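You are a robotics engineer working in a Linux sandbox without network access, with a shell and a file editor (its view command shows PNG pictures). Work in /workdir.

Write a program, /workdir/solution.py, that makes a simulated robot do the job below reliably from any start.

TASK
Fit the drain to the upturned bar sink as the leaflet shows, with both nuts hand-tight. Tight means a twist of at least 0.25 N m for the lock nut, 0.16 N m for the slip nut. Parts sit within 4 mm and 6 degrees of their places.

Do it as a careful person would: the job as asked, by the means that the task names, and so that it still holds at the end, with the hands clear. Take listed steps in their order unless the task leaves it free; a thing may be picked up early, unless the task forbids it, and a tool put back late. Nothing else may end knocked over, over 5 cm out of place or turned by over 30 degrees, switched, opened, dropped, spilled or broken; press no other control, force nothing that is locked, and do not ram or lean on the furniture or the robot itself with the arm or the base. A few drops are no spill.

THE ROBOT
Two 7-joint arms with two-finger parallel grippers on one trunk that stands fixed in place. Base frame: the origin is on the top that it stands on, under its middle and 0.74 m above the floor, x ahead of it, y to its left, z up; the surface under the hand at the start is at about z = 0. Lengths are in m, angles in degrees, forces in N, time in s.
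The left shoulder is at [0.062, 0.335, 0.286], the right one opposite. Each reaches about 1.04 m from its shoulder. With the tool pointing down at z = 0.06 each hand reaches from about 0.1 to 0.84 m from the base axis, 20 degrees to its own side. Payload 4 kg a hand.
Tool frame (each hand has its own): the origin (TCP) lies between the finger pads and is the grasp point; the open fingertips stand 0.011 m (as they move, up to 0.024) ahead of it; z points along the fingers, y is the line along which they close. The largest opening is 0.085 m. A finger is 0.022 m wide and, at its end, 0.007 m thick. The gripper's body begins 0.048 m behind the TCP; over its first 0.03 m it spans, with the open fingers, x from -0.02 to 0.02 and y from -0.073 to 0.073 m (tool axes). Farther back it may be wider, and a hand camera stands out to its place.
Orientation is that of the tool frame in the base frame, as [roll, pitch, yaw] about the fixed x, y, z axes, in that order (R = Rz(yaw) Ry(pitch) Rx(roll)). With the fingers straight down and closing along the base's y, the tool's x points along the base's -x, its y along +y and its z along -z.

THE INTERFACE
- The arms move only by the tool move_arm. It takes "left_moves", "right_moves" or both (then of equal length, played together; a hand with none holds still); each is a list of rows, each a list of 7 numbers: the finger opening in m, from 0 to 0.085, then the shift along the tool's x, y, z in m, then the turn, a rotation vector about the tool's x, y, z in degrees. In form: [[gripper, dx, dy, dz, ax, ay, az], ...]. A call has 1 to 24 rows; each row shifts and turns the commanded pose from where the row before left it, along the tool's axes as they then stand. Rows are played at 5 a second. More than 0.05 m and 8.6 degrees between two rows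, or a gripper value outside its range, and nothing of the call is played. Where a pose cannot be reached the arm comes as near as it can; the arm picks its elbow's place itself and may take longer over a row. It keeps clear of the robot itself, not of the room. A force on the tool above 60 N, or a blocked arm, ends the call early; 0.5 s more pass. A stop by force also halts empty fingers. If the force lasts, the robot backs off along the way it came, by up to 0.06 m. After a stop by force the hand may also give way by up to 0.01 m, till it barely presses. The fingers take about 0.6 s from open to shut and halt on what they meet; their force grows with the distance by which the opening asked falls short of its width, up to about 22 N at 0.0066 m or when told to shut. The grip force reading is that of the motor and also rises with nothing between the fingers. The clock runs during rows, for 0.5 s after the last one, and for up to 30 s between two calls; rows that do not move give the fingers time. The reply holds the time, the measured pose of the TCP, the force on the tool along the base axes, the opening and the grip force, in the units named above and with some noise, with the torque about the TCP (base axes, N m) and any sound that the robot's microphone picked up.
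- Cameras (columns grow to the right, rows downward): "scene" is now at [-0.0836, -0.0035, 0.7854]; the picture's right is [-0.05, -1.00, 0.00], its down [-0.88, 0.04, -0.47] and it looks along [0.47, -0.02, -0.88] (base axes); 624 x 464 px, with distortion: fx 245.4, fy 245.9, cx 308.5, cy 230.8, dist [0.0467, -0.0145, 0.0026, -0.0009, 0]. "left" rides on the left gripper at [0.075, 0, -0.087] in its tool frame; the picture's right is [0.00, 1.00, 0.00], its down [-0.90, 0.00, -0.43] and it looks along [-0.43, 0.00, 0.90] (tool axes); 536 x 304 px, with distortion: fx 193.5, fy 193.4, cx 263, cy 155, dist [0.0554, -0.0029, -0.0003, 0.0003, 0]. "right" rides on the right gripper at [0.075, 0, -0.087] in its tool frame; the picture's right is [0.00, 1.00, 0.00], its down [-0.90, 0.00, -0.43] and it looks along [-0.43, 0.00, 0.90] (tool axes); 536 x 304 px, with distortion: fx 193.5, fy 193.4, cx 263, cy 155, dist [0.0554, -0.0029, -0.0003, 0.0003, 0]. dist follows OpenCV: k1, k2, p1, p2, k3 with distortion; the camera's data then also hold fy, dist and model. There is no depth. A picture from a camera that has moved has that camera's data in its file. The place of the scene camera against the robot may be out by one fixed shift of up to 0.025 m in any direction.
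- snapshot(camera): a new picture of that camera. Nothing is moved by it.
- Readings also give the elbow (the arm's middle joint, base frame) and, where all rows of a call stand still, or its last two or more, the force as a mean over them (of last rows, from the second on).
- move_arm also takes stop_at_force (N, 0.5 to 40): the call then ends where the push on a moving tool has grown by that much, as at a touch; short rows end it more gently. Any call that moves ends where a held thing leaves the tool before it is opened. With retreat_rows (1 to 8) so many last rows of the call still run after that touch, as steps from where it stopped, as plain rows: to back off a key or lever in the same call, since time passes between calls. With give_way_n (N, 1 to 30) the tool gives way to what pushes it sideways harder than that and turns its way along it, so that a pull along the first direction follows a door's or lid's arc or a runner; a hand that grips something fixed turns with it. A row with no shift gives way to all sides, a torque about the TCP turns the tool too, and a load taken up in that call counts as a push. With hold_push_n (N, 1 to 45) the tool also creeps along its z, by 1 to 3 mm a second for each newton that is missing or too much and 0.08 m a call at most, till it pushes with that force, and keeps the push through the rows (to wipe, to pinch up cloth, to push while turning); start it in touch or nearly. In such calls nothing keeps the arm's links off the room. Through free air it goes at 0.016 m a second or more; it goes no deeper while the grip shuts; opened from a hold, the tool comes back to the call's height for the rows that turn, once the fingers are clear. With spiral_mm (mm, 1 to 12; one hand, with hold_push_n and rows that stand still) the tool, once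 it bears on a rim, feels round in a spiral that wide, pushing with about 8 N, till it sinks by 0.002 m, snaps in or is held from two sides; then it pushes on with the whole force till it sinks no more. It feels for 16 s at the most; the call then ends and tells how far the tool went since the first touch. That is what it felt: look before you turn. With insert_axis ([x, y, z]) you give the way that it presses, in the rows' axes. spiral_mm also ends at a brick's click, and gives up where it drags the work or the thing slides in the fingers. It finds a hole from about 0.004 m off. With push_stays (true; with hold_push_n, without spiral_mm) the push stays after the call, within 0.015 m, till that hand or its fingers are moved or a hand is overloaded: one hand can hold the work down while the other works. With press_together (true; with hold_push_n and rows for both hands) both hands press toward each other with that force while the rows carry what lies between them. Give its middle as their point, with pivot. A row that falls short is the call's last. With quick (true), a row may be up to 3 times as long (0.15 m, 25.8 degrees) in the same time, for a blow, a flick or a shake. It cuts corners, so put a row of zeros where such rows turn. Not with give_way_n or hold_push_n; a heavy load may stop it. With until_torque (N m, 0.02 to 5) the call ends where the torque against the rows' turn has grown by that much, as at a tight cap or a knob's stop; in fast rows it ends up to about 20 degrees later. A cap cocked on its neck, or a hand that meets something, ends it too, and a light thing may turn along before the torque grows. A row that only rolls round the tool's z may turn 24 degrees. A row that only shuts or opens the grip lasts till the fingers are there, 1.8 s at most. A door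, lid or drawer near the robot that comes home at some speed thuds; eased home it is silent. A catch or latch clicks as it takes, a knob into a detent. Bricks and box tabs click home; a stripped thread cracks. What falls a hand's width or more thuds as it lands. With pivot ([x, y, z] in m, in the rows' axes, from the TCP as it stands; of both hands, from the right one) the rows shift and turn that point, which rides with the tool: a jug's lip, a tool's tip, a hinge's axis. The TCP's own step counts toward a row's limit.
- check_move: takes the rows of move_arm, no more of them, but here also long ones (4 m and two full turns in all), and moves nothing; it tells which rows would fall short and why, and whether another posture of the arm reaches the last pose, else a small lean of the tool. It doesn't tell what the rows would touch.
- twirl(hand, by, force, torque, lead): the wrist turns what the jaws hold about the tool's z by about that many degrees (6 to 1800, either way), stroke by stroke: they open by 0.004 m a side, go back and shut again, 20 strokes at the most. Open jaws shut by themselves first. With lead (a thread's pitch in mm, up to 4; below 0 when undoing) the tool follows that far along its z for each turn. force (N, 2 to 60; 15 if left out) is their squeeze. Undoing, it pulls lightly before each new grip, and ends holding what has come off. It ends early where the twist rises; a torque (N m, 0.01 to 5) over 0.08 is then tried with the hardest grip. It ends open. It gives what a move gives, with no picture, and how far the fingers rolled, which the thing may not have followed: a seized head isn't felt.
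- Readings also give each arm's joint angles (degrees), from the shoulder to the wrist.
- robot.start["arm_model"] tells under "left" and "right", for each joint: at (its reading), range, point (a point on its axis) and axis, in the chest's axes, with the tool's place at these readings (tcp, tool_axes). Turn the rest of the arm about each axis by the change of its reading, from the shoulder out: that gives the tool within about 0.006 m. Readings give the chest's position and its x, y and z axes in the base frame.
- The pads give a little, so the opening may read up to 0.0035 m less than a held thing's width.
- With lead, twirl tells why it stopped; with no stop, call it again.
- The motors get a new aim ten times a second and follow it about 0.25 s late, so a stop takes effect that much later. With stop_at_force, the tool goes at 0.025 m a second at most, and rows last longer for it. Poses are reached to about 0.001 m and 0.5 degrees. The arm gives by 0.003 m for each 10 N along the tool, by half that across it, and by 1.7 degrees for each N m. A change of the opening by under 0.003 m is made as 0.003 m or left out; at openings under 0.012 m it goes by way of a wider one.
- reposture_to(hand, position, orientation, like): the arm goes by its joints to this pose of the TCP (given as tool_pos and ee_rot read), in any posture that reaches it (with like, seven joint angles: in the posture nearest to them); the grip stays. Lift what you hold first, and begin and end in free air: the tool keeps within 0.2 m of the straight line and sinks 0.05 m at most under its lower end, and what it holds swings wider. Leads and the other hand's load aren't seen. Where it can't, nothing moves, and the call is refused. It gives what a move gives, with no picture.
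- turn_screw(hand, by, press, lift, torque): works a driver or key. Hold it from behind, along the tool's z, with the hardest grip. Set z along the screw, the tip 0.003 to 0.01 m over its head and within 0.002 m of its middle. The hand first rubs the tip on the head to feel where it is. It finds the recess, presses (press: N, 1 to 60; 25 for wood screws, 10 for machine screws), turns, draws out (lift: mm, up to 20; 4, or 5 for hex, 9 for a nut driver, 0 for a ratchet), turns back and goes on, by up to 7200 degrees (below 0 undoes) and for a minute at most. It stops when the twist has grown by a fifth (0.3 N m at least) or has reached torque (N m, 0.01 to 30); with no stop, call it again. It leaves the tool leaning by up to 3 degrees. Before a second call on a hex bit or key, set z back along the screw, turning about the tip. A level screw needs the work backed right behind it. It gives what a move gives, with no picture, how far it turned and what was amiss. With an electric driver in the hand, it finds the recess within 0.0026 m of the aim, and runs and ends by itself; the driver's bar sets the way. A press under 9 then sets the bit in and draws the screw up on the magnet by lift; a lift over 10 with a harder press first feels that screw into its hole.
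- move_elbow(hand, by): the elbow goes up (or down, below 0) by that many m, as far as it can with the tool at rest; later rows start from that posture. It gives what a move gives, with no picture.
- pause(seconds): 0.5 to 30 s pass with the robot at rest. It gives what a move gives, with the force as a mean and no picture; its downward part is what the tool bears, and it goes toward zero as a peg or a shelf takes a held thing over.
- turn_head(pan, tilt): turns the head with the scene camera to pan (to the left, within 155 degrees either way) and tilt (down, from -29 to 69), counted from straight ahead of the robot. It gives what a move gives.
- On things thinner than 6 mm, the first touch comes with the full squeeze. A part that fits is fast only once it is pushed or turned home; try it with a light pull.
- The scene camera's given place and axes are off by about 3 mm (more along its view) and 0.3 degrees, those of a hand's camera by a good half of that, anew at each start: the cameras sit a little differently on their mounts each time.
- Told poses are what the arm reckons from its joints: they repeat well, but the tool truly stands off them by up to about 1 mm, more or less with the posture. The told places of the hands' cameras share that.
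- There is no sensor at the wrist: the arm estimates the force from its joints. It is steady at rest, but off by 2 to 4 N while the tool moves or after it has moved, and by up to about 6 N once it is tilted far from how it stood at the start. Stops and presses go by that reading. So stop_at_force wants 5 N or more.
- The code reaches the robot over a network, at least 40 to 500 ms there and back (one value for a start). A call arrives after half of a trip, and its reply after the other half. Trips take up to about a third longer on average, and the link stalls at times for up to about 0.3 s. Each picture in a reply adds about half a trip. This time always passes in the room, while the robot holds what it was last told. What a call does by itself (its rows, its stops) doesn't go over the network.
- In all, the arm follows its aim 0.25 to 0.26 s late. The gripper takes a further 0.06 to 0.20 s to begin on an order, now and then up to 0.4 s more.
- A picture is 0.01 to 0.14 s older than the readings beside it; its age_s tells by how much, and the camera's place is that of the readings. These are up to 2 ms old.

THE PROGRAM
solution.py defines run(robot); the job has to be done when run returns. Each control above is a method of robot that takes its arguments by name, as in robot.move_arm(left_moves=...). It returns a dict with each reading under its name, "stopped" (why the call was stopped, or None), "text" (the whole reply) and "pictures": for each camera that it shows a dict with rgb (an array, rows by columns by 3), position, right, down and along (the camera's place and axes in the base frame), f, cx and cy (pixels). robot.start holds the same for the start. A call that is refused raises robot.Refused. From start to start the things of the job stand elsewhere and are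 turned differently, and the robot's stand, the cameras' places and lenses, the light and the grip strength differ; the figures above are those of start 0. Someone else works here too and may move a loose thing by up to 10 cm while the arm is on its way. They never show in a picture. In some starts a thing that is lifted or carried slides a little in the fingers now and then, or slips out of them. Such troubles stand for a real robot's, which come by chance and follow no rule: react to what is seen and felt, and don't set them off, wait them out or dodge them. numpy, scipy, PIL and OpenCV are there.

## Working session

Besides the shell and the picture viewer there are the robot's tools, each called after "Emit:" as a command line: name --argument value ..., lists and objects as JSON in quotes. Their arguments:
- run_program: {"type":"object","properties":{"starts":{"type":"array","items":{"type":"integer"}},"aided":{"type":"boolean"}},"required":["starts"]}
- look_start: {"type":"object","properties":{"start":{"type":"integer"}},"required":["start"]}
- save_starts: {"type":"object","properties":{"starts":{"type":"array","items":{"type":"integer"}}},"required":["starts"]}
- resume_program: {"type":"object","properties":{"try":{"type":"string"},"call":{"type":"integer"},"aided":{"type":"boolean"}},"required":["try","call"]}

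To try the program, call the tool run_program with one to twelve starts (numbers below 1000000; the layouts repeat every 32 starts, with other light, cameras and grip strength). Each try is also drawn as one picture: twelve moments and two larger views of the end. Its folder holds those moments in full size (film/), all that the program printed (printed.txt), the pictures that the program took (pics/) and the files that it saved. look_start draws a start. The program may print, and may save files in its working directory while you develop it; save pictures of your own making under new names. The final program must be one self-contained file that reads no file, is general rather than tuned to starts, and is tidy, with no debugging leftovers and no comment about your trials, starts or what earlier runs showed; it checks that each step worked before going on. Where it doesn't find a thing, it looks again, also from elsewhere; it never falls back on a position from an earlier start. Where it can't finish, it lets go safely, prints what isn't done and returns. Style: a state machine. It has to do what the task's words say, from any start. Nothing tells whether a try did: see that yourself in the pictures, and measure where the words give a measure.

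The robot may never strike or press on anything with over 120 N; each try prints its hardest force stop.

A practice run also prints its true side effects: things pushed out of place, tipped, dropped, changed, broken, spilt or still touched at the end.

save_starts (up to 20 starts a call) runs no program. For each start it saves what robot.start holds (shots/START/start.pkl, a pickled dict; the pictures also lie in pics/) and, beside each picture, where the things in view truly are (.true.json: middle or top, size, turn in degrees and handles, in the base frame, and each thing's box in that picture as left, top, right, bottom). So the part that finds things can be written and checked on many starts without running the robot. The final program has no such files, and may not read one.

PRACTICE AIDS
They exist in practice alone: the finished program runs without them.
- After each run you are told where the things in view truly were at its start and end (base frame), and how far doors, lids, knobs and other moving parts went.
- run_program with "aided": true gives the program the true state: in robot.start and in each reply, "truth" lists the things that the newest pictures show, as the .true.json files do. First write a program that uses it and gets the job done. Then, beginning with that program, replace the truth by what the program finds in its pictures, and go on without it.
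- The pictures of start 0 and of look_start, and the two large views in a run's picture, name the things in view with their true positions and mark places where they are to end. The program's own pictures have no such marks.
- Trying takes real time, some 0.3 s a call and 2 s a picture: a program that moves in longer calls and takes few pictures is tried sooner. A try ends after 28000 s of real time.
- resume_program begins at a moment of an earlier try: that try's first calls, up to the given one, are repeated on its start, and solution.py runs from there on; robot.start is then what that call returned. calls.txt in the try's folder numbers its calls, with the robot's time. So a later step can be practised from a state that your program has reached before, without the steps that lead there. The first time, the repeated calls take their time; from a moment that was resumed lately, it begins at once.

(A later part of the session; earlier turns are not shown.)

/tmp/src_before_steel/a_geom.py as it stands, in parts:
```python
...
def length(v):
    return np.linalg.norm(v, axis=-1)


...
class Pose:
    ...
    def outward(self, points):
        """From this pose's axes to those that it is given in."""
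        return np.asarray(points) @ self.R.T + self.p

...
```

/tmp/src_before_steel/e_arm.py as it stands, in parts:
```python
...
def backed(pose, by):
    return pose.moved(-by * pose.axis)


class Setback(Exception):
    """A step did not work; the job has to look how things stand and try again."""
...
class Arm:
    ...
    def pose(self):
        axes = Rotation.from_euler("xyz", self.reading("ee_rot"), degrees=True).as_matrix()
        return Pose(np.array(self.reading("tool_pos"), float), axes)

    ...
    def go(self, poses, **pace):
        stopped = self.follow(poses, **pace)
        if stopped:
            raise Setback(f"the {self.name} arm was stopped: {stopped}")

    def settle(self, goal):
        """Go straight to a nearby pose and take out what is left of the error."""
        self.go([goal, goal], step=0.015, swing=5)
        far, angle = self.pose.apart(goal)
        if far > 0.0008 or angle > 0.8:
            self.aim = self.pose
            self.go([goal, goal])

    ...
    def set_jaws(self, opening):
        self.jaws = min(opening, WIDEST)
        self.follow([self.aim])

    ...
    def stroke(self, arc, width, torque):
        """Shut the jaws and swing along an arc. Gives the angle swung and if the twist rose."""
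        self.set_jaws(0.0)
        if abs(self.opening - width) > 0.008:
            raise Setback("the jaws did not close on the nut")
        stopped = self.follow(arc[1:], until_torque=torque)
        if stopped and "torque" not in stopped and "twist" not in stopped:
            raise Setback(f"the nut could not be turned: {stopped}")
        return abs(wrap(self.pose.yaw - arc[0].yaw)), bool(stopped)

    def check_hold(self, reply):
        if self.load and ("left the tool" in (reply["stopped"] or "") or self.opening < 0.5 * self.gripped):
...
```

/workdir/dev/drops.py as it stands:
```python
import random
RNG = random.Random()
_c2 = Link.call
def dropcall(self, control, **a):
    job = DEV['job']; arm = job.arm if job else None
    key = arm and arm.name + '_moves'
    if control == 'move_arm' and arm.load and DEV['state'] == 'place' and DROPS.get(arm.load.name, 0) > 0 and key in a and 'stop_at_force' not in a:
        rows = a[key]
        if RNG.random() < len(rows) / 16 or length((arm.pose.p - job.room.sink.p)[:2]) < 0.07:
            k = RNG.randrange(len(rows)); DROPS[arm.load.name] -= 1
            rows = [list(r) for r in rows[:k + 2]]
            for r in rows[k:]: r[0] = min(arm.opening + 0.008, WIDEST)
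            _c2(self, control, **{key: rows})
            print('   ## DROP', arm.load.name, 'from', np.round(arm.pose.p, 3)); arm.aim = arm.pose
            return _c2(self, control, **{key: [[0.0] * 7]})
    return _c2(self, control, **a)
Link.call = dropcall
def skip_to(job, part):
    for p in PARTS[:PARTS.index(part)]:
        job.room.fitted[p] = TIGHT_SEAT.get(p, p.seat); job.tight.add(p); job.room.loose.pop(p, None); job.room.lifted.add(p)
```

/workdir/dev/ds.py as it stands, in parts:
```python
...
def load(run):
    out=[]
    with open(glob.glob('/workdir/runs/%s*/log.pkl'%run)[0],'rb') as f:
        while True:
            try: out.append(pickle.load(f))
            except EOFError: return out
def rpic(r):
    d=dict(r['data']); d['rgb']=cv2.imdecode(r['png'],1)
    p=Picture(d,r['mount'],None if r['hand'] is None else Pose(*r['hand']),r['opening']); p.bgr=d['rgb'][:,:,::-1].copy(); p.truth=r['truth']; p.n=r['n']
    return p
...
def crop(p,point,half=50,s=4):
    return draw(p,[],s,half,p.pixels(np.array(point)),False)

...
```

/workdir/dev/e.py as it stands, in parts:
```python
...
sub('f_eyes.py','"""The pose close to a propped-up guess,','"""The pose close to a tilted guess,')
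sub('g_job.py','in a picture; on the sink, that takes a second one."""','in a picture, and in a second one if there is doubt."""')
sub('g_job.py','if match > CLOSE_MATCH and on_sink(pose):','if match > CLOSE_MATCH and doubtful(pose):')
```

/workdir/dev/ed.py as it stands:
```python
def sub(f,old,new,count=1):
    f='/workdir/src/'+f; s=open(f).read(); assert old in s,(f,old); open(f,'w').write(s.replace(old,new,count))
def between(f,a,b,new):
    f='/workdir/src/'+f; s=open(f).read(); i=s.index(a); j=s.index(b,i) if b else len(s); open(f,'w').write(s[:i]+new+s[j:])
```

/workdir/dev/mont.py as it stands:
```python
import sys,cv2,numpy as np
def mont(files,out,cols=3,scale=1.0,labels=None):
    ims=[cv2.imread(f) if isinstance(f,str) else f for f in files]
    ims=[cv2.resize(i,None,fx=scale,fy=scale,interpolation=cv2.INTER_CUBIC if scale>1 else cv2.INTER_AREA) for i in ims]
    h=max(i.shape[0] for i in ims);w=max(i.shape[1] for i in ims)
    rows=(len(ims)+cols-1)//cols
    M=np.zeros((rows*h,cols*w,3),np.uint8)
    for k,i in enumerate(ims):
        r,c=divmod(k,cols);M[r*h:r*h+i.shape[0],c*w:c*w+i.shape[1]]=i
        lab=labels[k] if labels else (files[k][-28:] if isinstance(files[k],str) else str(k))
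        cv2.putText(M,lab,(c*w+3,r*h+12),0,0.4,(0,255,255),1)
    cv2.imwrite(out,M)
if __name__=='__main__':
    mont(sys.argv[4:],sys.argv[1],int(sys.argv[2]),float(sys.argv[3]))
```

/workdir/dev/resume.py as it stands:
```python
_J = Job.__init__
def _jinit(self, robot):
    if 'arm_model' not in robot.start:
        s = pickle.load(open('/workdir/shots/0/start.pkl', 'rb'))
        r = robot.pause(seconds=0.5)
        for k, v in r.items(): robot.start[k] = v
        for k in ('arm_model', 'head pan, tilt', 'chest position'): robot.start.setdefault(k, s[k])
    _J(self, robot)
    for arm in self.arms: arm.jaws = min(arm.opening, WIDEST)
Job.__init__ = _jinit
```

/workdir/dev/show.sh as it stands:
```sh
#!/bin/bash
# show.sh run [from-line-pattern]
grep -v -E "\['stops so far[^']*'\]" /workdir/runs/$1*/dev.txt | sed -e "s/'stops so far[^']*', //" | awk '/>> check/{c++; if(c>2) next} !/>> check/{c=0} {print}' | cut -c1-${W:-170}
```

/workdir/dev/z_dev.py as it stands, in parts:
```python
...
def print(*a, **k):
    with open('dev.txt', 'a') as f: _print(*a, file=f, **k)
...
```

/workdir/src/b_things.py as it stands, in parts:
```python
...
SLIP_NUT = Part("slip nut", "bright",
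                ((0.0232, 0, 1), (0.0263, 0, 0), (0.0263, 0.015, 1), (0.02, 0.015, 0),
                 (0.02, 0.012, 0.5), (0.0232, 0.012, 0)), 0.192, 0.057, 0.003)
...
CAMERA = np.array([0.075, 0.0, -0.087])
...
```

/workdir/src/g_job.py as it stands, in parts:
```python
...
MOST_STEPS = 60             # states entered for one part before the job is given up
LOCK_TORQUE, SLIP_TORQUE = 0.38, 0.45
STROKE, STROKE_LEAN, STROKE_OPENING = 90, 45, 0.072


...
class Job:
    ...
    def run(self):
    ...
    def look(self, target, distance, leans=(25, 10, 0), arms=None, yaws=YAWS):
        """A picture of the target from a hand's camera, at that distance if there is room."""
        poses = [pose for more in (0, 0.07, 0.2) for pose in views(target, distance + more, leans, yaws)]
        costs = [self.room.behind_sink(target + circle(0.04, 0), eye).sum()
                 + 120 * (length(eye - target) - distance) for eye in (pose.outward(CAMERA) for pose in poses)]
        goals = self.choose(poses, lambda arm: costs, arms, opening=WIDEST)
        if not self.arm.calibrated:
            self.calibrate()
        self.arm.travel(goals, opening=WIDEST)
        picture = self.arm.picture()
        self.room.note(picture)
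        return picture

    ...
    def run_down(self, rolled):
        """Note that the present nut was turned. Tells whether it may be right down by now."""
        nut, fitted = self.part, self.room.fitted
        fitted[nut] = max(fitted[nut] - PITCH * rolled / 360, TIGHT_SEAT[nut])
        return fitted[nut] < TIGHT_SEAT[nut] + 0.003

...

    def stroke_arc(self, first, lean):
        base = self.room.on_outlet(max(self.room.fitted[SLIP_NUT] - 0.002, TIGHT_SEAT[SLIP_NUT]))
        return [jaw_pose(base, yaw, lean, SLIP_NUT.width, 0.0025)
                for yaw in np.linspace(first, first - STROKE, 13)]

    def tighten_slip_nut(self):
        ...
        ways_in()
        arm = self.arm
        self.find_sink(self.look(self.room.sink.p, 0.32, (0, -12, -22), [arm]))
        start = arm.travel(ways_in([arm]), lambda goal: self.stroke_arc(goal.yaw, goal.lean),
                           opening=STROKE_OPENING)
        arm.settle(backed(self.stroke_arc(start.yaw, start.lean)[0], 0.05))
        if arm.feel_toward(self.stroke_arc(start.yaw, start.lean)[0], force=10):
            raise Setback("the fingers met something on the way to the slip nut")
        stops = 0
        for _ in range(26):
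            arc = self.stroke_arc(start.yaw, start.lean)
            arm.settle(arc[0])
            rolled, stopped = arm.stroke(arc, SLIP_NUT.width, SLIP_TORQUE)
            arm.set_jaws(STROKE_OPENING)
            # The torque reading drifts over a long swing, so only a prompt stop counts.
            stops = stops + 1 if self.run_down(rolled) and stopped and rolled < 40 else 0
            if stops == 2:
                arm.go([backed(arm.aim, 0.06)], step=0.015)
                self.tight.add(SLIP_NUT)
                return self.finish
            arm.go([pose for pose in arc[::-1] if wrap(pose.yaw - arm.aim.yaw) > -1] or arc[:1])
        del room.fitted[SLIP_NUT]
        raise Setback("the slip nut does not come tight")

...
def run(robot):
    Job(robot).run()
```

```bash
cd /workdir; W=190 dev/show.sh 046_start32 | sed -n 120,260p
```

```text
    209 right feel_toward False left [-0.0, 0.6, -0.2] F [1.1, 2.1, 3.1]
     >> 210 twirl ['fingers rolled: 360.0', 'strokes: 3']
    212 locate_sink True [358.2, -30.6] yaw 89.9 err [-1.8, -0.6]
    214 right feel_toward False left [-0.2, 0.2, 0.2] F [-0.8, 2.3, 0.2]
     >> 215 twirl ['fingers rolled: 11.0', 'strokes: 2', 'stopped: the twist at the wrist rose to the torque asked for']
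== find [tailpiece washer] call 217 t=423
    223 right travel [ 0.229 -0.447  0.175] yaw -30 lean 0 q [-27, -3, 8, 138, 0, 45, 5]
    224 best_match tailpiece washer e3 0.98 at [186.8, -421.0, 0.0] tilt 0 err [-1.2, -0.0, -0.2] (true tilt 0)
== fetch [tailpiece washer] call 224 t=433
== pick [tailpiece washer] call 224 t=433
    228 right travel [ 0.06 -0.66  0.38] yaw -90 lean 0 q [-71, 2, 20, 91, -1, 87, 2]
    235 left travel [ 0.187 -0.402  0.103] yaw -90 lean 16 q [73, 61, -17, 49, 14, 56, 5]
    236 again 1.00 at [187.5, -421.6, 0.0] tilt 0 err [-0.5, -0.6, -0.2] (true tilt 0)
    239 left feel_toward False left [1.0, 0.1, 0.2] F [-0.7, 0.8, -0.2]
    242 again 0.99 at [187.4, -421.9, -0.0] tilt 0 err [-0.6, -0.9, -0.3] (true tilt 0)
    243 left grasp opening 0.0337 force 25.5 held [-11.0, 0.0, 30.2] slant 16
== place [tailpiece washer] call 245 t=469
    250 left travel [ 0.358 -0.033  0.25 ] yaw -90 lean 16 q [38, 18, -7, 99, -12, 53, 52]
    251 fit_held kept at [358.6, -30.2, 218.1] tilt 0 err [-0.4, -0.2, -0.1] (true tilt 1)
    251 locate_sink True [359.4, -31.1] yaw 90.2 err [-0.6, -1.1]
     >> 253 move_arm ['stopped in row 6 (left hand): the force on the tool changed by as much as was asked; the commanded pose now li']
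    253 left feel_toward True left [-0.3, -0.3, -3.8] F [-0.9, 0.6, 1.6] foot 0.1908
== check [tailpiece washer] call 255 t=484
    258 left travel [ 0.359 -0.074  0.296] yaw -90 lean -12 q [56, 35, -2, 60, 8, 94, 32]
    259 locate_sink True [359.6, -31.7] yaw 90.1 err [-0.4, -1.7]
    259 fit_seated tailpiece washer [0.0, 0.0, 0.0] tilt 0 true [0.36, -0.031, 0.196] [0.191, 0.202] tilt 0 yaw -11.0
== find [tailpiece] call 259 t=486
    263 right travel [ 0.35 -0.62  0.38] yaw -45 lean 0 q [-46, 13, 0, 78, 0, 89, 1]
    267 left travel [ 0.113 -0.188  0.179] yaw -120 lean 25 q [63, 27, -15, 104, -19, 33, 59]
    268 best_match tailpiece e3 0.98 at [101.4, -212.9, 0.0] tilt 0 err [-0.6, -0.9, 0.0] (true tilt 0)
== fetch [tailpiece] call 268 t=498
== pick [tailpiece] call 268 t=498
    273 left travel [ 0.125 -0.207  0.142] yaw 15 lean -16 q [79, 40, 9, 83, -25, 61, -74]
    274 again 0.94 at [101.1, -213.0, -0.0] tilt 0 err [-0.9, -1.0, -0.0] (true tilt 0)
    277 left feel_toward False left [0.8, 0.1, -0.8] F [0.4, 1.0, -0.7]
    280 again 0.69 at [100.9, -213.1, -0.0] tilt 0 err [-1.1, -1.1, -0.0] (true tilt 0)
    281 left grasp opening 0.0373 force 25.5 held [16.1, 0.0, 68.1] slant -16
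== place [tailpiece] call 283 t=521
    286 left travel [ 0.363 -0.031  0.297] yaw 15 lean -16 q [49, 30, 14, 72, -20, 90, -50]
    287 fit_held kept at [359.6, -31.5, 226.6] tilt 0 err [-0.2, -0.5, -0.4] (true tilt 0)
    287 locate_sink True [359.9, -31.0] yaw 90.1 err [-0.1, -1.0]
     >> 290 move_arm ['stopped in row 7 (left hand): the force on the tool changed by as much as was asked; the commanded pose now li']
    290 left feel_toward True left [-0.1, -0.1, -3.8] F [-0.6, 1.1, 0.0] foot 0.1948
== check [tailpiece] call 292 t=533
    295 left travel [ 0.401 -0.02   0.3  ] yaw 15 lean -12 q [48, 30, 14, 69, -16, 90, -48]
    296 locate_sink True [360.1, -31.0] yaw 90.0 err [0.1, -1.0]
    296 fit_seated tailpiece [0.0, 0.0, 0.0] tilt 0 true [0.361, -0.031, 0.233] [0.195, 0.271] tilt 0 yaw -65.0
== find [slip nut] call 296 t=535
    301 left travel [0.301 0.395 0.38 ] yaw 15 lean 0 q [-11, -9, 4, 101, 1, 88, -1]
    304 right travel [ 0.535 -0.311  0.179] yaw -45 lean 25 q [15, 24, -1, 109, 36, 41, -88]
    305 best_match slip nut e3 0.97 at [556.9, -330.5, 0.0] tilt 0 err [-1.1, -0.5, -0.5] (true tilt 0)
== fetch [slip nut] call 305 t=550
== pick [slip nut] call 305 t=550
    309 right travel [ 0.557 -0.33   0.098] yaw -15 lean 0 q [-7, 39, -10, 93, 9, 49, -22]
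    310 again 0.94 at [556.4, -329.7, -0.0] tilt 0 err [-1.6, 0.3, -0.5] (true tilt 0)
    312 right feel_toward False left [0.4, -0.3, -0.5] F [-2.6, 2.9, 0.6]
    314 again 0.69 at [556.4, -329.7, -0.0] tilt 0 err [-1.6, 0.3, -0.5] (true tilt 0)
    315 right grasp opening 0.0580 force 25.7 held [0.7, 0.0, 23.1] slant -0
== place [slip nut] call 317 t=564
    321 right travel [ 0.359 -0.031  0.319] yaw -15 lean -0 q [33, 17, -16, 85, 4, 79, -64]
    322 fit_held kept at [360.1, -31.0, 296.0] tilt 0 err [-1.9, 1.0, 0.5] (true tilt 0)
    322 locate_sink True [358.2, -30.8] yaw 90.0 err [-1.8, -0.8]
    325 right feel_toward False left [-0.4, -0.1, 0.8] F [-1.3, 0.8, 0.0] foot 0.2041
== check [slip nut] call 327 t=581
    330 right travel [ 0.399 -0.042  0.297] yaw -15 lean -12 q [23, 26, -17, 77, -2, 85, -54]
    331 locate_sink True [358.5, -31.0] yaw 89.9 err [-1.5, -1.0]
    331 fit_seated slip nut [0.0, 0.0, 0.0] tilt 0 true [0.36, -0.03, 0.199] [0.192, 0.207] tilt 0 yaw 99.0
== tighten_slip_nut [slip nut] call 331 t=583
    334 right travel [ 0.459 -0.058  0.311] yaw -15 lean -12 q [21, 32, -15, 65, -1, 92, -49]
    335 locate_sink True [358.6, -31.0] yaw 89.9 err [-1.4, -1.0]
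    342 right travel [ 0.308 -0.031  0.257] yaw -180 lean -45 q [78, 11, -8, 124, 59, 58, 56]
    344 right feel_toward False left [-0.6, 0.1, 0.5] F [-1.6, 1.3, 1.0]
    347 right stroke 90 False opening 0.0572 Mz 0.11 F [-2.4, 3.5, 1.0] q [16, 104, 33]
    353 right stroke 90 False opening 0.0572 Mz 0.15 F [-4.9, 4.4, 0.2] q [16, 104, 34]
    359 right stroke 90 False opening 0.0572 Mz -0.11 F [-4.1, 0.3, 0.5] q [16, 104, 34]
    365 right stroke 90 False opening 0.0569 Mz 0.15 F [-5.8, 2.2, 2.1] q [16, 103, 34]
    371 right stroke 90 False opening 0.0569 Mz 0.31 F [-6.7, 1.2, 1.8] q [15, 104, 33]
    377 right stroke 90 False opening 0.0569 Mz 0.18 F [-6.9, -0.3, 1.3] q [14, 103, 34]
    383 right stroke 90 False opening 0.0569 Mz 0.08 F [-6.0, -3.6, 1.8] q [15, 103, 34]
    389 right stroke 90 False opening 0.0569 Mz -0.11 F [-5.4, -0.5, 2.0] q [15, 103, 34]
    395 right stroke 90 False opening 0.0569 Mz 0.17 F [-6.8, -0.8, 1.6] q [14, 103, 34]
    400 right stroke 90 False opening 0.0569 Mz 0.15 F [-4.3, -1.4, 2.6] q [14, 103, 34]
    406 right stroke 90 False opening 0.0569 Mz 0.22 F [-9.9, 0.4, -0.5] q [14, 103, 36]
    411 right stroke 90 False opening 0.0569 Mz 0.08 F [-6.4, 0.5, 1.6] q [14, 103, 35]
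    417 right stroke 90 False opening 0.0311 Mz 0.29 F [2.8, 13.1, 14.6] q [14, 104, 35]
Setback: the right arm was stopped: the arm fell short.
== recover [slip nut] call 419 t=748
== tighten_slip_nut [slip nut] call 421 t=752
    424 left travel [0.379 0.415 0.38 ] yaw 15 lean 0 q [-11, 2, 5, 91, 0, 87, 0]
    427 right travel [0.229 0.004 0.29 ] yaw 165 lean -22 q [77, 11, -4, 102, 24, 72, 75]
    428 locate_sink True [364.1, -56.0] yaw 85.0 err [-1.9, -2.0]
Setback: neither hand can get to where it is needed.
== recover [slip nut] call 428 t=757
== tighten_slip_nut [slip nut] call 429 t=758
    432 right travel [ 0.235 -0.021  0.29 ] yaw 165 lean -22 q [76, 8, -4, 106, 24, 70, 76]
    433 locate_sink True [364.4, -56.1] yaw 85.1 err [-1.6, -2.1]
    436 right travel [ 0.313 -0.056  0.252] yaw -180 lean -45 q [82, 9, 0, 129, 59, 55, 56]
    438 right feel_toward False left [-0.5, 0.3, 0.2] F [-2.0, 3.7, 0.9]
     >> 441 move_arm ['stopped in row 3 (right hand): the torque grew by the amount asked; the commanded pose is now the measured one']
    441 right stroke 10 True opening 0.0572 Mz -0.35 F [0.4, 2.8, 0.3] q [62, 52, 49]
     >> 447 move_arm ['stopped in row 4 (right hand): the torque grew by the amount asked; the commanded pose is now the measured one']
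    447 right stroke 12 True opening 0.0576 Mz -0.11 F [-2.3, 3.1, 0.8] q [60, 54, 48]
== finish [] call 449 t=779
    458 right travel [ 0.237 -0.507  0.38 ] yaw -45 lean 0 q [-38, -9, 6, 101, 1, 88, -1]
The drain is fitted and both nuts are tight.
```

```bash
cd /workdir; ls runs/046_start32 runs/046_start32/film; sed -n 410,423p runs/046_start32/calls.txt | cut -c1-250; grep -h "stroke " runs/04[06]_start*/dev.txt runs/03[459]_start*/dev.txt | awk '{print $4,$5,$7}' | sort | uniq -c | sort -k3,3 -k2,2n | awk '$3=="True" || $4<0.0565 || $2!=90' | head -80
```

```text
runs/046_start32:
calls.txt
dev.txt
film
film.png
log.pkl
pics
printed.txt
solution.py

runs/046_start32/film:
00_0s.png
01_26s.png
02_50s.png
03_86s.png
04_109s.png
05_168s.png
06_212s.png
07_307s.png
08_422s.png
09_591s.png
10_693s.png
11_796s.png
410 728.1 s move_arm
411 731.1 s move_arm
412 732.7 s move_arm
413 735.9 s move_arm
414 736.9 s move_arm
415 737.9 s move_arm
416 739.6 s move_arm
417 742.7 s move_arm
418 745.2 s move_arm
419 748.4 s move_arm
420 749.8 s move_arm
421 751.6 s move_arm
422 752.0 s check_move
423 753.2 s move_arm
      1 89 False 0.0571
      1 89 False 0.0572
      1 89 False 0.0573
      3 89 False 0.0568
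      3 89 False 0.0576
      1 90 False 0.0311
      3 91 False 0.0573
      1 0 True 0.0571
      1 0 True 0.0573
      1 0 True 0.0579
      1 1 True 0.0573
      1 1 True 0.0579
      1 1 True 0.0580
      1 1 True 0.0581
      1 2 True 0.0580
      1 3 True 0.0568
      1 3 True 0.0575
      1 4 True 0.0573
      1 4 True 0.0576
      1 5 True 0.0579
      1 6 True 0.0571
      1 6 True 0.0572
      1 6 True 0.0575
      1 7 True 0.0571
      1 7 True 0.0576
      2 7 True 0.0572
      1 8 True 0.0571
      1 8 True 0.0572
      1 8 True 0.0579
      1 9 True 0.0566
      1 9 True 0.0571
      1 9 True 0.0572
      1 9 True 0.0576
      1 10 True 0.0572
      1 10 True 0.0573
      2 10 True 0.0580
      2 11 True 0.0572
      1 12 True 0.0576
      2 12 True 0.0572
      3 12 True 0.0573
      1 13 True 0.0573
      1 14 True 0.0572
      1 15 True 0.0573
      1 15 True 0.0581
      1 16 True 0.0572
      1 16 True 0.0573
      2 17 True 0.0568
      3 17 True 0.0572
      2 18 True 0.0573
      1 20 True 0.0580
      1 39 True 0.0567
      1 42 True 0.0579
      1 43 True 0.0575
      1 51 True 0.0568
      1 54 True 0.0568
      1 55 True 0.0566
      1 55 True 0.0573
      1 56 True 0.0580
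      1 61 True 0.0577
      1 63 True 0.0573
      1 64 True 0.0573
      1 70 True 0.0574
      1 75 True 0.0574
      1 77 True 0.0581
      1 83 True 0.0575
      1 84 True 0.0566
      1 84 True 0.0574
      1 88 True 0.0567
      1 88 True 0.0568
      1 89 True 0.0573
      1 90 True 0.0573
      1 90 True 0.0578
      1 90 True 0.0580
      2 90 True 0.0574
```

```bash
cd /workdir; for f in runs/046_start*/dev.txt runs/040_start*/dev.txt runs/039_start*/dev.txt runs/035_start*/dev.txt; do echo "--- $f $(grep -c ' stroke ' $f) $(grep 'grasp opening' $f | tail -1 | awk '{print $7}')"; grep " stroke " $f | tail -5 | cut -c9-100; done | head -150; sed -n '/^class Link/,/^class Arm/p' src/e_arm.py >/dev/null
```

```text
--- runs/046_start26/dev.txt 14 32.5
right stroke 90 False opening 0.0568 Mz -0.19 F [-2.5, -3.8, 1.6] q [21, 105, 28]
right stroke 90 False opening 0.0568 Mz -0.24 F [-3.2, -3.2, 0.4] q [21, 105, 28]
right stroke 89 False opening 0.0568 Mz -0.1 F [-1.0, -3.6, 0.7] q [21, 105, 29]
right stroke 10 True opening 0.0580 Mz -0.32 F [4.0, 1.5, 1.0] q [63, 59, 46]
right stroke 9 True opening 0.0576 Mz -0.19 F [4.1, 1.2, 1.2] q [64, 58, 46]
--- runs/046_start28/dev.txt 14 39.3
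right stroke 90 False opening 0.0576 Mz -0.17 F [-2.7, -5.3, 0.5] q [14, 103, 35]
right stroke 90 False opening 0.0572 Mz -0.22 F [-4.1, -4.5, -0.1] q [15, 103, 34]
right stroke 90 False opening 0.0572 Mz -0.11 F [-5.0, -4.8, -0.7] q [15, 103, 34]
right stroke 12 True opening 0.0572 Mz 0.41 F [3.9, -1.4, 0.9] q [58, 56, 49]
right stroke 20 True opening 0.0580 Mz 0.19 F [-1.3, -0.1, 2.6] q [52, 61, 49]
--- runs/046_start29/dev.txt 15 34.7
right stroke 90 False opening 0.0568 Mz 0.28 F [-4.1, 1.8, -3.5] q [20, 105, 30]
right stroke 90 False opening 0.0568 Mz 0.05 F [-4.1, -0.4, -0.9] q [19, 106, 31]
right stroke 63 True opening 0.0573 Mz 0.27 F [2.0, 0.3, -3.0] q [32, 91, 39]
right stroke 1 True opening 0.0579 Mz -0.1 F [1.2, 1.3, -1.5] q [70, 51, 48]
right stroke 18 True opening 0.0573 Mz 0.03 F [-0.5, 1.0, -2.9] q [57, 63, 46]
--- runs/046_start32/dev.txt 15 25.7
right stroke 90 False opening 0.0569 Mz 0.22 F [-9.9, 0.4, -0.5] q [14, 103, 36]
right stroke 90 False opening 0.0569 Mz 0.08 F [-6.4, 0.5, 1.6] q [14, 103, 35]
right stroke 90 False opening 0.0311 Mz 0.29 F [2.8, 13.1, 14.6] q [14, 104, 35]
right stroke 10 True opening 0.0572 Mz -0.35 F [0.4, 2.8, 0.3] q [62, 52, 49]
right stroke 12 True opening 0.0576 Mz -0.11 F [-2.3, 3.1, 0.8] q [60, 54, 48]
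--- runs/046_start36/dev.txt 14 22.9
right stroke 90 False opening 0.0580 Mz -0.1 F [-2.9, -0.2, 0.3] q [6, 101, 25]
right stroke 90 False opening 0.0580 Mz -0.19 F [-3.6, -1.9, 0.7] q [6, 101, 25]
right stroke 90 False opening 0.0568 Mz 0.21 F [-4.5, 1.2, 0.8] q [6, 101, 26]
right stroke 12 True opening 0.0573 Mz 0.11 F [2.0, 0.5, 0.4] q [46, 65, 41]
right stroke 12 True opening 0.0573 Mz 0.15 F [2.4, -1.4, -0.2] q [46, 65, 40]
--- runs/046_start37/dev.txt 14 27.6
right stroke 90 False opening 0.0573 Mz 0.05 F [-5.1, 1.4, 0.4] q [9, 98, 17]
right stroke 90 False opening 0.0573 Mz -0.14 F [-4.3, 1.9, -0.6] q [9, 99, 16]
right stroke 90 False opening 0.0573 Mz 0.04 F [-3.3, 0.4, -0.7] q [9, 98, 17]
right stroke 5 True opening 0.0579 Mz -0.05 F [1.3, -2.9, 0.0] q [49, 68, 34]
right stroke 8 True opening 0.0579 Mz -0.04 F [-1.4, -0.9, 1.7] q [48, 69, 33]
--- runs/040_start22/dev.txt 15 30.7
right stroke 90 False opening 0.0574 Mz 0.22 F [-5.2, 1.1, 0.6] q [19, 105, 30]
right stroke 90 True opening 0.0574 Mz 0.36 F [-2.6, -0.4, 1.1] q [19, 105, 30]
right stroke 90 True opening 0.0574 Mz 0.41 F [-1.2, -1.0, 0.9] q [19, 105, 30]
right stroke 15 True opening 0.0581 Mz -0.27 F [2.8, 0.2, -1.0] q [58, 60, 47]
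right stroke 9 True opening 0.0566 Mz 0.03 F [1.6, -1.2, -0.3] q [62, 57, 47]
--- runs/040_start26/dev.txt 0 32.3
--- runs/040_start27/dev.txt 14 40.3
right stroke 90 False opening 0.0580 Mz -0.07 F [-5.6, -3.2, -0.8] q [17, 97, 34]
right stroke 90 False opening 0.0580 Mz -0.43 F [-5.0, -1.9, -0.6] q [17, 97, 34]
right stroke 90 False opening 0.0580 Mz -0.11 F [-2.8, -0.7, -0.5] q [17, 97, 34]
right stroke 15 True opening 0.0573 Mz -0.12 F [0.9, 0.5, -0.9] q [59, 55, 46]
right stroke 3 True opening 0.0575 Mz -0.09 F [2.8, 0.8, -2.5] q [71, 47, 45]
--- runs/040_start28/dev.txt 0 38.4
--- runs/040_start29/dev.txt 0 34.5
--- runs/040_start30/dev.txt 14 25.8
right stroke 90 False opening 0.0571 Mz -0.8 F [-1.9, -5.5, 2.1] q [15, 104, 34]
right stroke 90 False opening 0.0571 Mz -0.36 F [-5.7, -3.7, -0.1] q [15, 104, 34]
right stroke 89 False opening 0.0571 Mz -0.29 F [-4.0, -1.2, 2.3] q [15, 103, 35]
right stroke 8 True opening 0.0571 Mz -0.01 F [3.3, -0.3, 0.2] q [60, 52, 51]
right stroke 9 True opening 0.0571 Mz 0.0 F [1.4, -1.8, 1.4] q [60, 54, 50]
--- runs/040_start31/dev.txt 14 23.4
left stroke 90 False opening 0.0567 Mz -0.27 F [-4.9, 5.0, -0.3] q [-14, 97, -30]
left stroke 90 False opening 0.0567 Mz -0.2 F [-7.4, 4.6, -0.4] q [-14, 97, -30]
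left stroke 89 False opening 0.0576 Mz 0.15 F [-4.6, 2.2, -0.5] q [-14, 96, -31]
left stroke 16 True opening 0.0573 Mz 0.15 F [0.5, 0.1, 0.1] q [-53, 59, -42]
left stroke 18 True opening 0.0573 Mz 0.08 F [0.5, -0.7, -0.5] q [-52, 60, -43]
--- runs/039_start21/dev.txt 14 27.8
right stroke 90 False opening 0.0573 Mz -0.01 F [3.6, -0.3, 2.2] q [-87, 34, -46]
right stroke 90 False opening 0.0573 Mz 0.14 F [3.4, 5.8, 1.5] q [-88, 34, -46]
right stroke 90 False opening 0.0573 Mz 0.17 F [3.3, 3.2, 2.6] q [-86, 34, -47]
right stroke 3 True opening 0.0568 Mz 0.17 F [1.8, -1.5, 2.0] q [-24, 93, -40]
right stroke 4 True opening 0.0573 Mz 0.26 F [0.2, -0.8, 1.8] q [-24, 92, -40]
--- runs/039_start22/dev.txt 0 30.4
--- runs/039_start23/dev.txt 14 26.4
right stroke 90 False opening 0.0581 Mz 0.29 F [-6.1, -2.8, 0.4] q [20, 105, 29]
right stroke 90 False opening 0.0581 Mz 0.37 F [-5.2, -5.9, -0.2] q [20, 105, 29]
right stroke 90 False opening 0.0581 Mz 0.06 F [-3.9, -3.3, -0.2] q [20, 105, 29]
right stroke 39 True opening 0.0567 Mz 0.03 F [0.8, -0.7, 0.9] q [44, 77, 43]
right stroke 1 True opening 0.0581 Mz 0.14 F [-1.6, -0.9, 1.0] q [70, 52, 46]
--- runs/039_start24/dev.txt 15 38.4
right stroke 90 False opening 0.0580 Mz 0.03 F [1.5, -0.8, 1.4] q [-10, 93, -6]
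right stroke 90 True opening 0.0580 Mz 0.23 F [0.4, 1.7, -0.4] q [-10, 93, -6]
right stroke 56 True opening 0.0580 Mz -0.06 F [-0.4, -1.4, 0.3] q [5, 94, 3]
right stroke 1 True opening 0.0573 Mz -0.18 F [1.7, 1.0, -0.9] q [28, 85, 16]
right stroke 6 True opening 0.0575 Mz -0.21 F [1.8, -0.8, -1.2] q [26, 87, 16]
--- runs/039_start25/dev.txt 14 22.5
right stroke 90 False opening 0.0580 Mz -0.25 F [-3.6, -2.2, -0.7] q [17, 104, 32]
right stroke 90 False opening 0.0580 Mz -0.3 F [-5.2, -2.9, 0.8] q [17, 104, 32]
right stroke 90 False opening 0.0580 Mz -0.01 F [-2.9, -2.9, -0.5] q [17, 104, 32]
right stroke 16 True opening 0.0572 Mz -0.33 F [-1.6, -0.4, 1.8] q [56, 60, 48]
right stroke 17 True opening 0.0572 Mz -0.43 F [-1.1, -0.6, 0.3] q [56, 60, 48]
--- runs/039_start26/dev.txt 14 32.9
right stroke 90 False opening 0.0568 Mz -0.13 F [-1.9, -3.9, -0.1] q [21, 103, 28]
right stroke 90 False opening 0.0568 Mz -0.39 F [-1.1, -1.3, 0.2] q [21, 103, 27]
right stroke 89 False opening 0.0572 Mz -0.02 F [-1.4, -1.1, 0.5] q [21, 103, 28]
right stroke 6 True opening 0.0572 Mz -0.11 F [2.2, 2.1, 0.7] q [66, 56, 45]
right stroke 7 True opening 0.0572 Mz -0.18 F [-0.1, 3.2, 2.3] q [66, 57, 44]
--- runs/035_start10/dev.txt 15 34.9
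right stroke 90 False opening 0.0575 Mz 0.3 F [-9.0, -2.8, 2.7] q [15, 96, 29]
right stroke 90 False opening 0.0573 Mz 0.24 F [-7.3, -6.5, 0.3] q [14, 96, 29]
right stroke 54 True opening 0.0568 Mz 0.03 F [-2.8, -0.9, 1.3] q [32, 79, 38]
right stroke 13 True opening 0.0573 Mz -0.22 F [-0.5, 2.4, 2.2] q [56, 58, 41]
right stroke 12 True opening 0.0573 Mz -0.08 F [-0.6, 0.7, 1.6] q [56, 58, 42]
--- runs/035_start12/dev.txt 14 37.8
right stroke 90 False opening 0.0567 Mz -0.33 F [-4.6, -0.4, 1.0] q [20, 105, 28]
right stroke 90 False opening 0.0567 Mz -0.26 F [-5.4, 0.8, 0.4] q [21, 105, 28]
right stroke 88 True opening 0.0567 Mz -0.17 F [2.5, -0.5, 0.7] q [21, 105, 29]
right stroke 0 True opening 0.0573 Mz -0.04 F [1.2, -4.6, 1.2] q [70, 52, 47]
right stroke 7 True opening 0.0576 Mz 0.04 F [-0.2, -0.4, 1.2] q [66, 57, 46]
--- runs/035_start14/dev.txt 14 33.9
right stroke 90 False opening 0.0568 Mz -0.27 F [-4.3, -1.9, 1.1] q [15, 104, 34]
right stroke 90 False opening 0.0572 Mz -0.13 F [-5.3, -2.7, 0.1] q [15, 104, 34]
right stroke 90 False opening 0.0568 Mz 0.1 F [-3.6, -4.2, -0.4] q [16, 104, 34]
right stroke 9 True opening 0.0572 Mz 0.09 F [-0.7, -1.4, 0.0] q [60, 54, 50]
right stroke 12 True opening 0.0572 Mz 0.31 F [-1.5, -1.7, 0.2] q [59, 56, 48]
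--- runs/035_start16/dev.txt 14 41.3
right stroke 90 False opening 0.0571 Mz -0.1 F [-6.6, 1.3, 1.3] q [20, 98, 22]
right stroke 90 False opening 0.0571 Mz 0.04 F [-6.7, -1.2, 0.9] q [20, 98, 22]
right stroke 88 True opening 0.0568 Mz -0.18 F [-1.3, 2.0, -0.5] q [21, 98, 23]
right stroke 0 True opening 0.0571 Mz 0.02 F [-2.7, -2.6, -1.0] q [68, 55, 39]
right stroke 7 True opening 0.0571 Mz 0.01 F [0.0, 1.7, 0.8] q [63, 60, 39]
--- runs/035_start17/dev.txt 16 22.7
right stroke 89 False opening 0.0576 Mz 0.45 F [-4.7, -0.5, 1.9] q [12, 95, 33]
right stroke 17 True opening 0.0572 Mz 0.11 F [3.6, 0.7, 0.0] q [51, 58, 43]
right stroke 89 False opening 0.0576 Mz 0.15 F [-3.8, 1.2, 0.3] q [12, 94, 33]
right stroke 17 True opening 0.0572 Mz -0.19 F [3.5, 2.5, -0.2] q [51, 58, 43]
right stroke 1 True opening 0.0580 Mz 0.15 F [3.5, 0.9, -1.0] q [65, 50, 42]
--- runs/035_start18/dev.txt 14 39.4
right stroke 90 False opening 0.0573 Mz -0.3 F [-3.0, -0.3, -3.0] q [7, 101, 24]
right stroke 90 True opening 0.0573 Mz 0.04 F [0.7, 1.2, -2.6] q [7, 101, 24]
right stroke 89 True opening 0.0573 Mz -0.17 F [0.8, 2.8, -2.5] q [7, 101, 24]
right stroke 0 True opening 0.0579 Mz -0.53 F [-1.7, 1.1, -3.0] q [55, 60, 41]
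right stroke 10 True opening 0.0573 Mz -0.84 F [-0.5, 4.1, -3.7] q [48, 65, 40]
--- runs/035_start19/dev.txt 17 21.4
right stroke 43 True opening 0.0575 Mz 0.28 F [2.9, -1.2, -1.2] q [43, 79, 42]
right stroke 2 True opening 0.0580 Mz -0.09 F [2.3, 2.6, -2.1] q [70, 52, 47]
right stroke 64 True opening 0.0573 Mz 0.19 F [2.0, -2.2, 0.2] q [33, 92, 37]
right stroke 17 True opening 0.0568 Mz 0.24 F [-0.3, 1.3, -1.9] q [58, 64, 45]
right stroke 17 True opening 0.0568 Mz -0.07 F [0.7, 2.3, -2.5] q [58, 63, 45]
--- runs/035_start20/dev.txt 14 44.6
left stroke 90 False opening 0.0580 Mz 0.35 F [-6.3, 10.2, 1.0] q [-10, 94, -23]
left stroke 90 False opening 0.0580 Mz 0.2 F [-5.5, 7.9, 1.8] q [-10, 94, -23]
left stroke 90 False opening 0.0580 Mz 0.25 F [-4.3, 7.1, 1.2] q [-10, 94, -23]
left stroke 4 True opening 0.0576 Mz 0.24 F [-3.5, 4.2, 0.9] q [-52, 61, -36]
left stroke 14 True opening 0.0572 Mz 0.11 F [-3.3, 1.5, 2.6] q [-46, 65, -36]
```

```bash
cd /workdir/dev; cat > t.py <<'E'
from ds import *
L={r['n']:r for r in load('046_start32')}
ims=[];labs=[]
for n in (331,335,428,433):
    r=L[n];p=rpic(r);t=r['truth']['slip nut'];print(n,t['centre'],t['yaw'],r['truth']['bar sink']['centre'],r['truth']['bar sink']['yaw'],r['truth']['tailpiece']['centre'])
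    ims.append(crop(p,t['centre'],60,4));labs.append(str(n))
ims.append(cv2.resize(cv2.imread('/workdir/runs/046_start32/film/10_693s.png'),(640,480)));labs.append('693')
mont(ims,'m.png',3,1,labs)
E
python3 t.py
```

```text
331 [0.36, -0.03, 0.199] 99.0 [0.36, -0.03, 0.097] -90.0 [0.36, -0.031, 0.233]
335 [0.36, -0.03, 0.199] 99.0 [0.36, -0.03, 0.097] -90.0 [0.36, -0.031, 0.233]
428 [0.366, -0.054, 0.193] 95.0 [0.366, -0.054, 0.097] -95.0 [0.366, -0.055, 0.233]
433 [0.366, -0.054, 0.193] 95.0 [0.366, -0.054, 0.097] -95.0 [0.366, -0.055, 0.233]
```

View /workdir/dev/m.png

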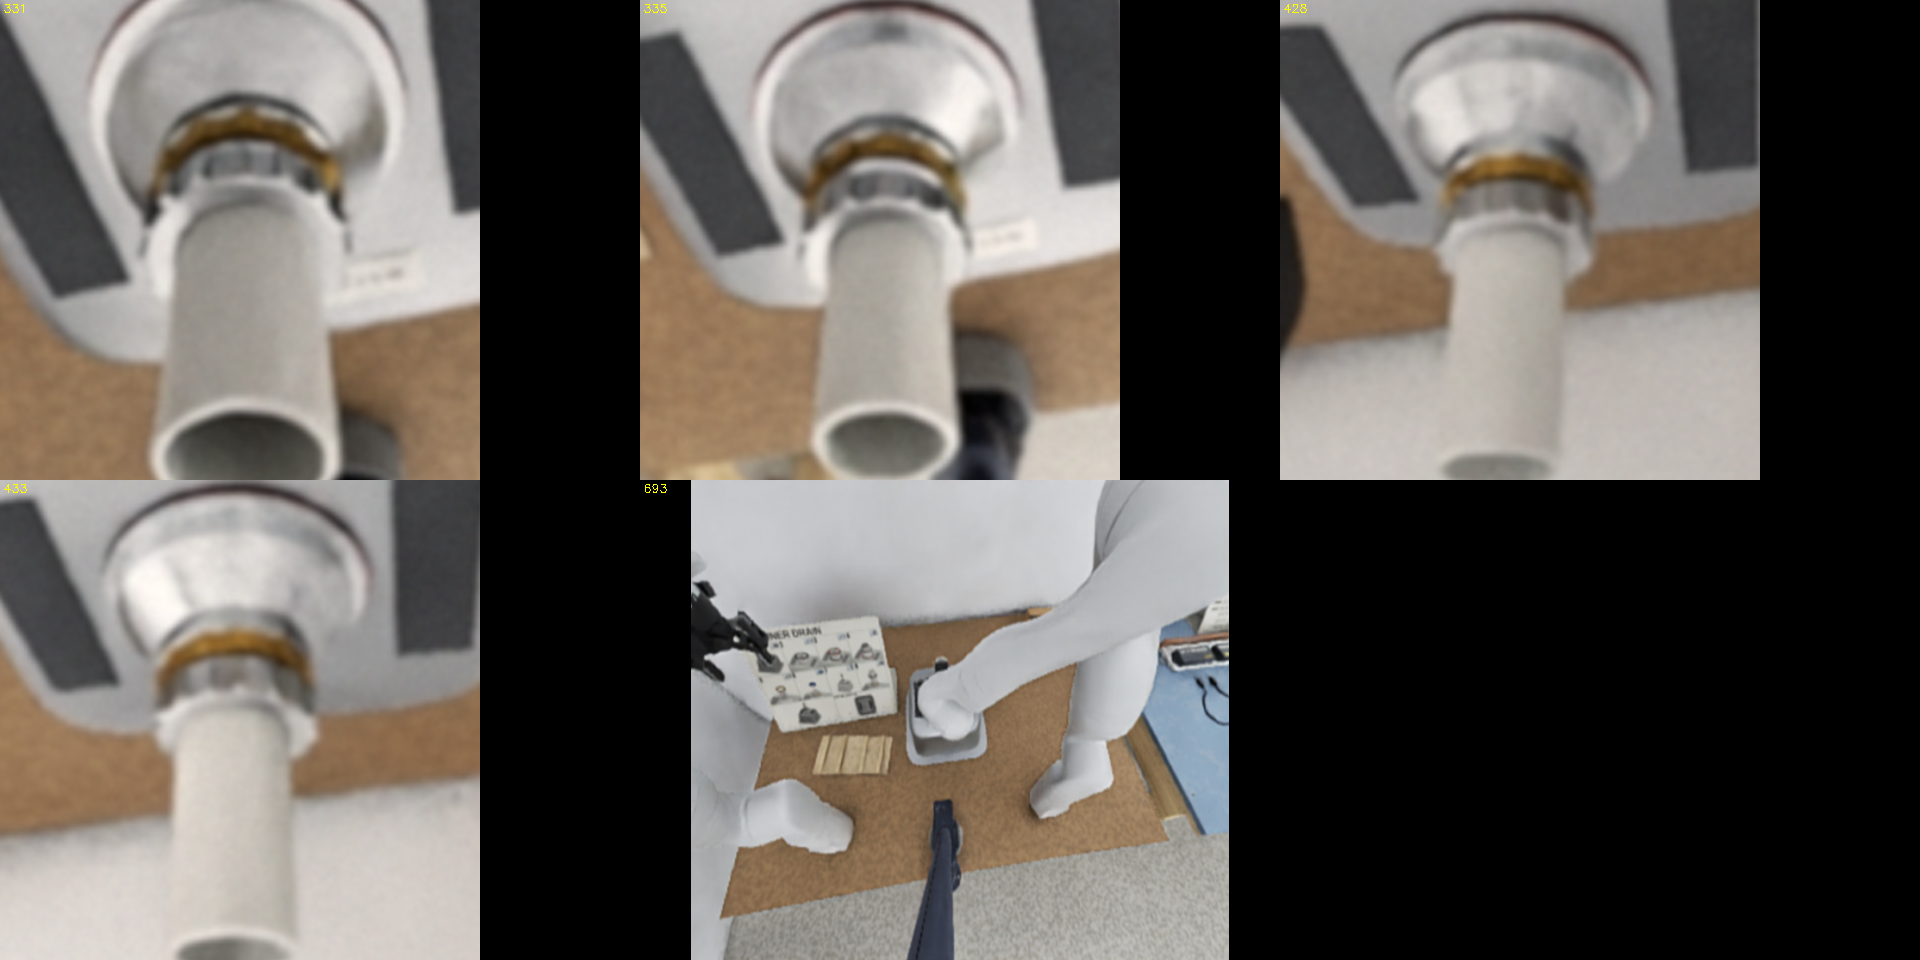

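```bash
cd /workdir/dev; python3 - <<'E'
from ed import *
sub('g_job.py','''LOCK_TORQUE, SLIP_TORQUE = 0.38, 0.45
STROKE, STROKE_LEAN, STROKE_OPENING = 90, 45, 0.072
''','''LOCK_TORQUE = 0.38
LONG_STROKE, SHORT_STROKE = (90, 0.3), (30, 0.4)    # swing, and the torque at which it ends early
STROKE_LEAN, STROKE_OPENING = 45, 0.072
''')
sub('g_job.py','''    def stroke_arc(self, first, lean):
''','''    def stroke_arc(self, first, lean, swing=LONG_STROKE[0]):
''')
sub('g_job.py','''for yaw in np.linspace(first, first - STROKE, 13)]''','''for yaw in first - np.arange(0, swing + 1, 7.5)]''')
between('g_job.py','''        stops = 0
        for _ in range(26):''','''                arm.go([backed(arm.aim, 0.06)], step=0.015)''','''        stops = 0
        for _ in range(40):
            # The torque reading drifts over a long swing, so two short ones have to bear a stop out.
            swing, torque = SHORT_STROKE if stops else LONG_STROKE
            arc = self.stroke_arc(start.yaw, start.lean, swing)
            arm.settle(arc[0])
            rolled, stopped = arm.stroke(arc, SLIP_NUT.width, torque)
            arm.set_jaws(STROKE_OPENING)
            stops = stops + 1 if self.run_down(rolled) and stopped else 0
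            if stops == 3:
''')
sub('e_arm.py','''            raise Setback(f"the nut could not be turned: {stopped}")
        return abs(''','''            raise Setback(f"the nut could not be turned: {stopped}")
        if abs(self.opening - width) > 0.008:
            raise Setback("the jaws slid off the nut")
        return abs(''')
sub('g_job.py','''                 + 120 * (length(eye - target) - distance) for eye in (pose.outward(CAMERA) for pose in poses)]''','''                 + 120 * (length(eye - target) - distance)
                 for eye in (pose.outward(CAMERA) for pose in poses)]''')
E
cat > x9.py <<'E'
DROPS = {}
def dev_main(job):
    skip_to(job, SLIP_NUT); job.room.lifted.add(SLIP_NUT)
    job.find = job.check
    job.run()
E
cd ..; dev/build.sh dev dev/drops.py dev/resume.py dev/x9.py; grep -n "== tighten_slip" runs/035_start1[789]/dev.txt runs/040_start30/dev.txt runs/046_start3[26]/dev.txt
```

```text
2165 solution.py
runs/035_start17/dev.txt:207:== tighten_slip_nut [slip nut] call 370 t=777
runs/035_start18/dev.txt:191:== tighten_slip_nut [slip nut] call 339 t=754
runs/035_start19/dev.txt:403:== tighten_slip_nut [slip nut] call 605 t=1285
runs/040_start30/dev.txt:197:== tighten_slip_nut [slip nut] call 330 t=573
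runs/046_start32/dev.txt:187:== tighten_slip_nut [slip nut] call 331 t=583
runs/046_start32/dev.txt:207:== tighten_slip_nut [slip nut] call 421 t=752
runs/046_start32/dev.txt:213:== tighten_slip_nut [slip nut] call 429 t=758
runs/046_start36/dev.txt:237:== tighten_slip_nut [slip nut] call 453 t=981
```

Emit:
resume_program --try "046_start32" --call 331 --aided true

```text
start 32: the program ran to its end; ended at 855 s after 169 calls; force stops 0; side effects: none; picture: runs/047_start32/film.png
truly, at the start (base frame, m): rubber gasket middle [0.282, 0.371, 0.02], turned -98.0 degrees; friction ring middle [0.263, 0.237, 0.019], turned -98.0 degrees; lock shell middle [0.301, -0.322, 0.021], turned -14.0 degrees; tailpiece washer middle [0.188, -0.421, 0.006], turned -9.0 degrees; flanged tailpiece middle [0.102, -0.212, 0.038], turned -66.0 degrees; lock nut middle [0.64, -0.148, 0.005], turned 97.0 degrees; slip nut middle [0.558, -0.33, 0.008], turned 98.0 degrees; bar sink middle [0.36, -0.03, 0.097], turned -90.0 degrees
truly, at the end (base frame, m): rubber gasket middle [0.358, -0.032, 0.129], turned -144.0 degrees; friction ring middle [0.358, -0.031, 0.131], turned -95.0 degrees; lock shell middle [0.357, -0.031, 0.153], turned -16.0 degrees; flanged tailpiece middle [0.358, -0.032, 0.233], turned -67.0 degrees; lock nut middle [0.357, -0.031, 0.178], turned 74.0 degrees; slip nut middle [0.357, -0.031, 0.193], turned 99.0 degrees; drain leaflet middle [0.484, 0.365, 0.133], turned -87.0 degrees; seal rest middle [0.271, 0.304, 0.009], turned -98.0 degrees
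The drain is fitted and both nuts are tight.
```

```bash
cd /workdir; grep " stroke " runs/047_start32/dev.txt | cut -c1-110
```

```text
    65 right stroke 29 True opening 0.0572 Mz -0.11 F [-2.5, 2.4, 0.3] q [48, 68, 47]
    70 right stroke 90 False opening 0.0580 Mz 0.09 F [-3.5, 3.0, 1.1] q [17, 105, 32]
    76 right stroke 90 False opening 0.0580 Mz 0.21 F [-2.9, 4.3, 4.1] q [17, 104, 32]
    82 right stroke 90 False opening 0.0580 Mz 0.01 F [-4.2, 2.4, 3.0] q [17, 104, 32]
    88 right stroke 90 False opening 0.0580 Mz 0.03 F [-5.5, -0.6, 1.8] q [16, 104, 33]
    94 right stroke 45 True opening 0.0580 Mz -0.1 F [-1.8, 3.0, 2.2] q [38, 78, 45]
    99 right stroke 90 False opening 0.0580 Mz 0.07 F [-8.0, 2.1, 0.0] q [16, 104, 33]
    104 right stroke 48 True opening 0.0580 Mz 0.02 F [-3.1, -0.4, 1.5] q [37, 79, 44]
    110 right stroke 90 False opening 0.0580 Mz 0.14 F [-7.0, -0.5, 2.7] q [16, 104, 33]
    115 right stroke 90 True opening 0.0580 Mz 0.37 F [-5.3, 0.8, 1.4] q [16, 104, 33]
    120 right stroke 30 False opening 0.0580 Mz -0.34 F [-4.1, 2.9, 0.5] q [47, 68, 47]
    126 right stroke 90 False opening 0.0576 Mz 0.17 F [-7.4, -1.3, 2.0] q [17, 104, 33]
    131 right stroke 90 False opening 0.0576 Mz -0.03 F [-6.6, -1.9, 0.9] q [17, 104, 32]
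    137 right stroke 57 True opening 0.0576 Mz -0.01 F [-2.4, 0.7, 2.6] q [33, 86, 42]
    142 right stroke 30 False opening 0.0580 Mz -0.16 F [-6.3, 2.7, -1.1] q [47, 68, 46]
    148 right stroke 24 True opening 0.0572 Mz -0.22 F [-3.1, 4.4, 1.5] q [51, 65, 47]
    154 right stroke 6 True opening 0.0576 Mz -0.49 F [1.8, 5.2, 1.3] q [65, 54, 46]
    160 right stroke 4 True opening 0.0572 Mz -0.28 F [-2.1, 2.1, -1.4] q [66, 52, 48]
```

```bash
cd /workdir; for f in runs/046_start*/dev.txt runs/04[03]_start*/dev.txt runs/039_start*/dev.txt runs/035_start*/dev.txt; do echo "$(basename $(dirname $f)) lock $(grep -o "fingers rolled: [0-9.-]*" $f | awk '{s+=$3} END{print s}') slip $(grep ' stroke ' $f | awk '{s+=$4; if($5=="True" && !t) t=s} END{print t, s}')"; done
```

```text
046_start26 lock 1442 slip 1089 1098
046_start28 lock 1457 slip 1092 1112
046_start29 lock 1451 slip 492 1113
046_start32 lock 1451 slip 1180 1192
046_start36 lock 1451 slip 1092 1104
046_start37 lock 1450 slip 1085 1093
040_start22 lock 1451 slip 235 1099
040_start26 lock  slip  
040_start27 lock 1451 slip 1095 1098
040_start28 lock  slip  
040_start29 lock 1441 slip  
040_start30 lock 1442 slip 1087 1096
040_start31 lock 1451 slip 1095 1113
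043_start0 lock  slip  
043_start1 lock  slip  
043_start2 lock 1451 slip 90 1104
043_start7 lock  slip  
039_start21 lock 1467 slip 1086 1090
039_start22 lock 1467 slip  
039_start23 lock 1451 slip 331 1091
039_start24 lock 1450 slip 1080 1143
039_start25 lock 1451 slip 1096 1113
039_start26 lock 1451 slip 1084 1091
035_start10 lock 1451 slip 443 1117
035_start12 lock 1451 slip 1078 1085
035_start14 lock 1442 slip 1089 1101
035_start16 lock 1471 slip 1078 1085
035_start17 lock 1512 slip 1096 1203
035_start18 lock 1451 slip 990 1089
035_start19 lock 1441 slip 861 1184
035_start20 lock 1451 slip 1084 1098
```

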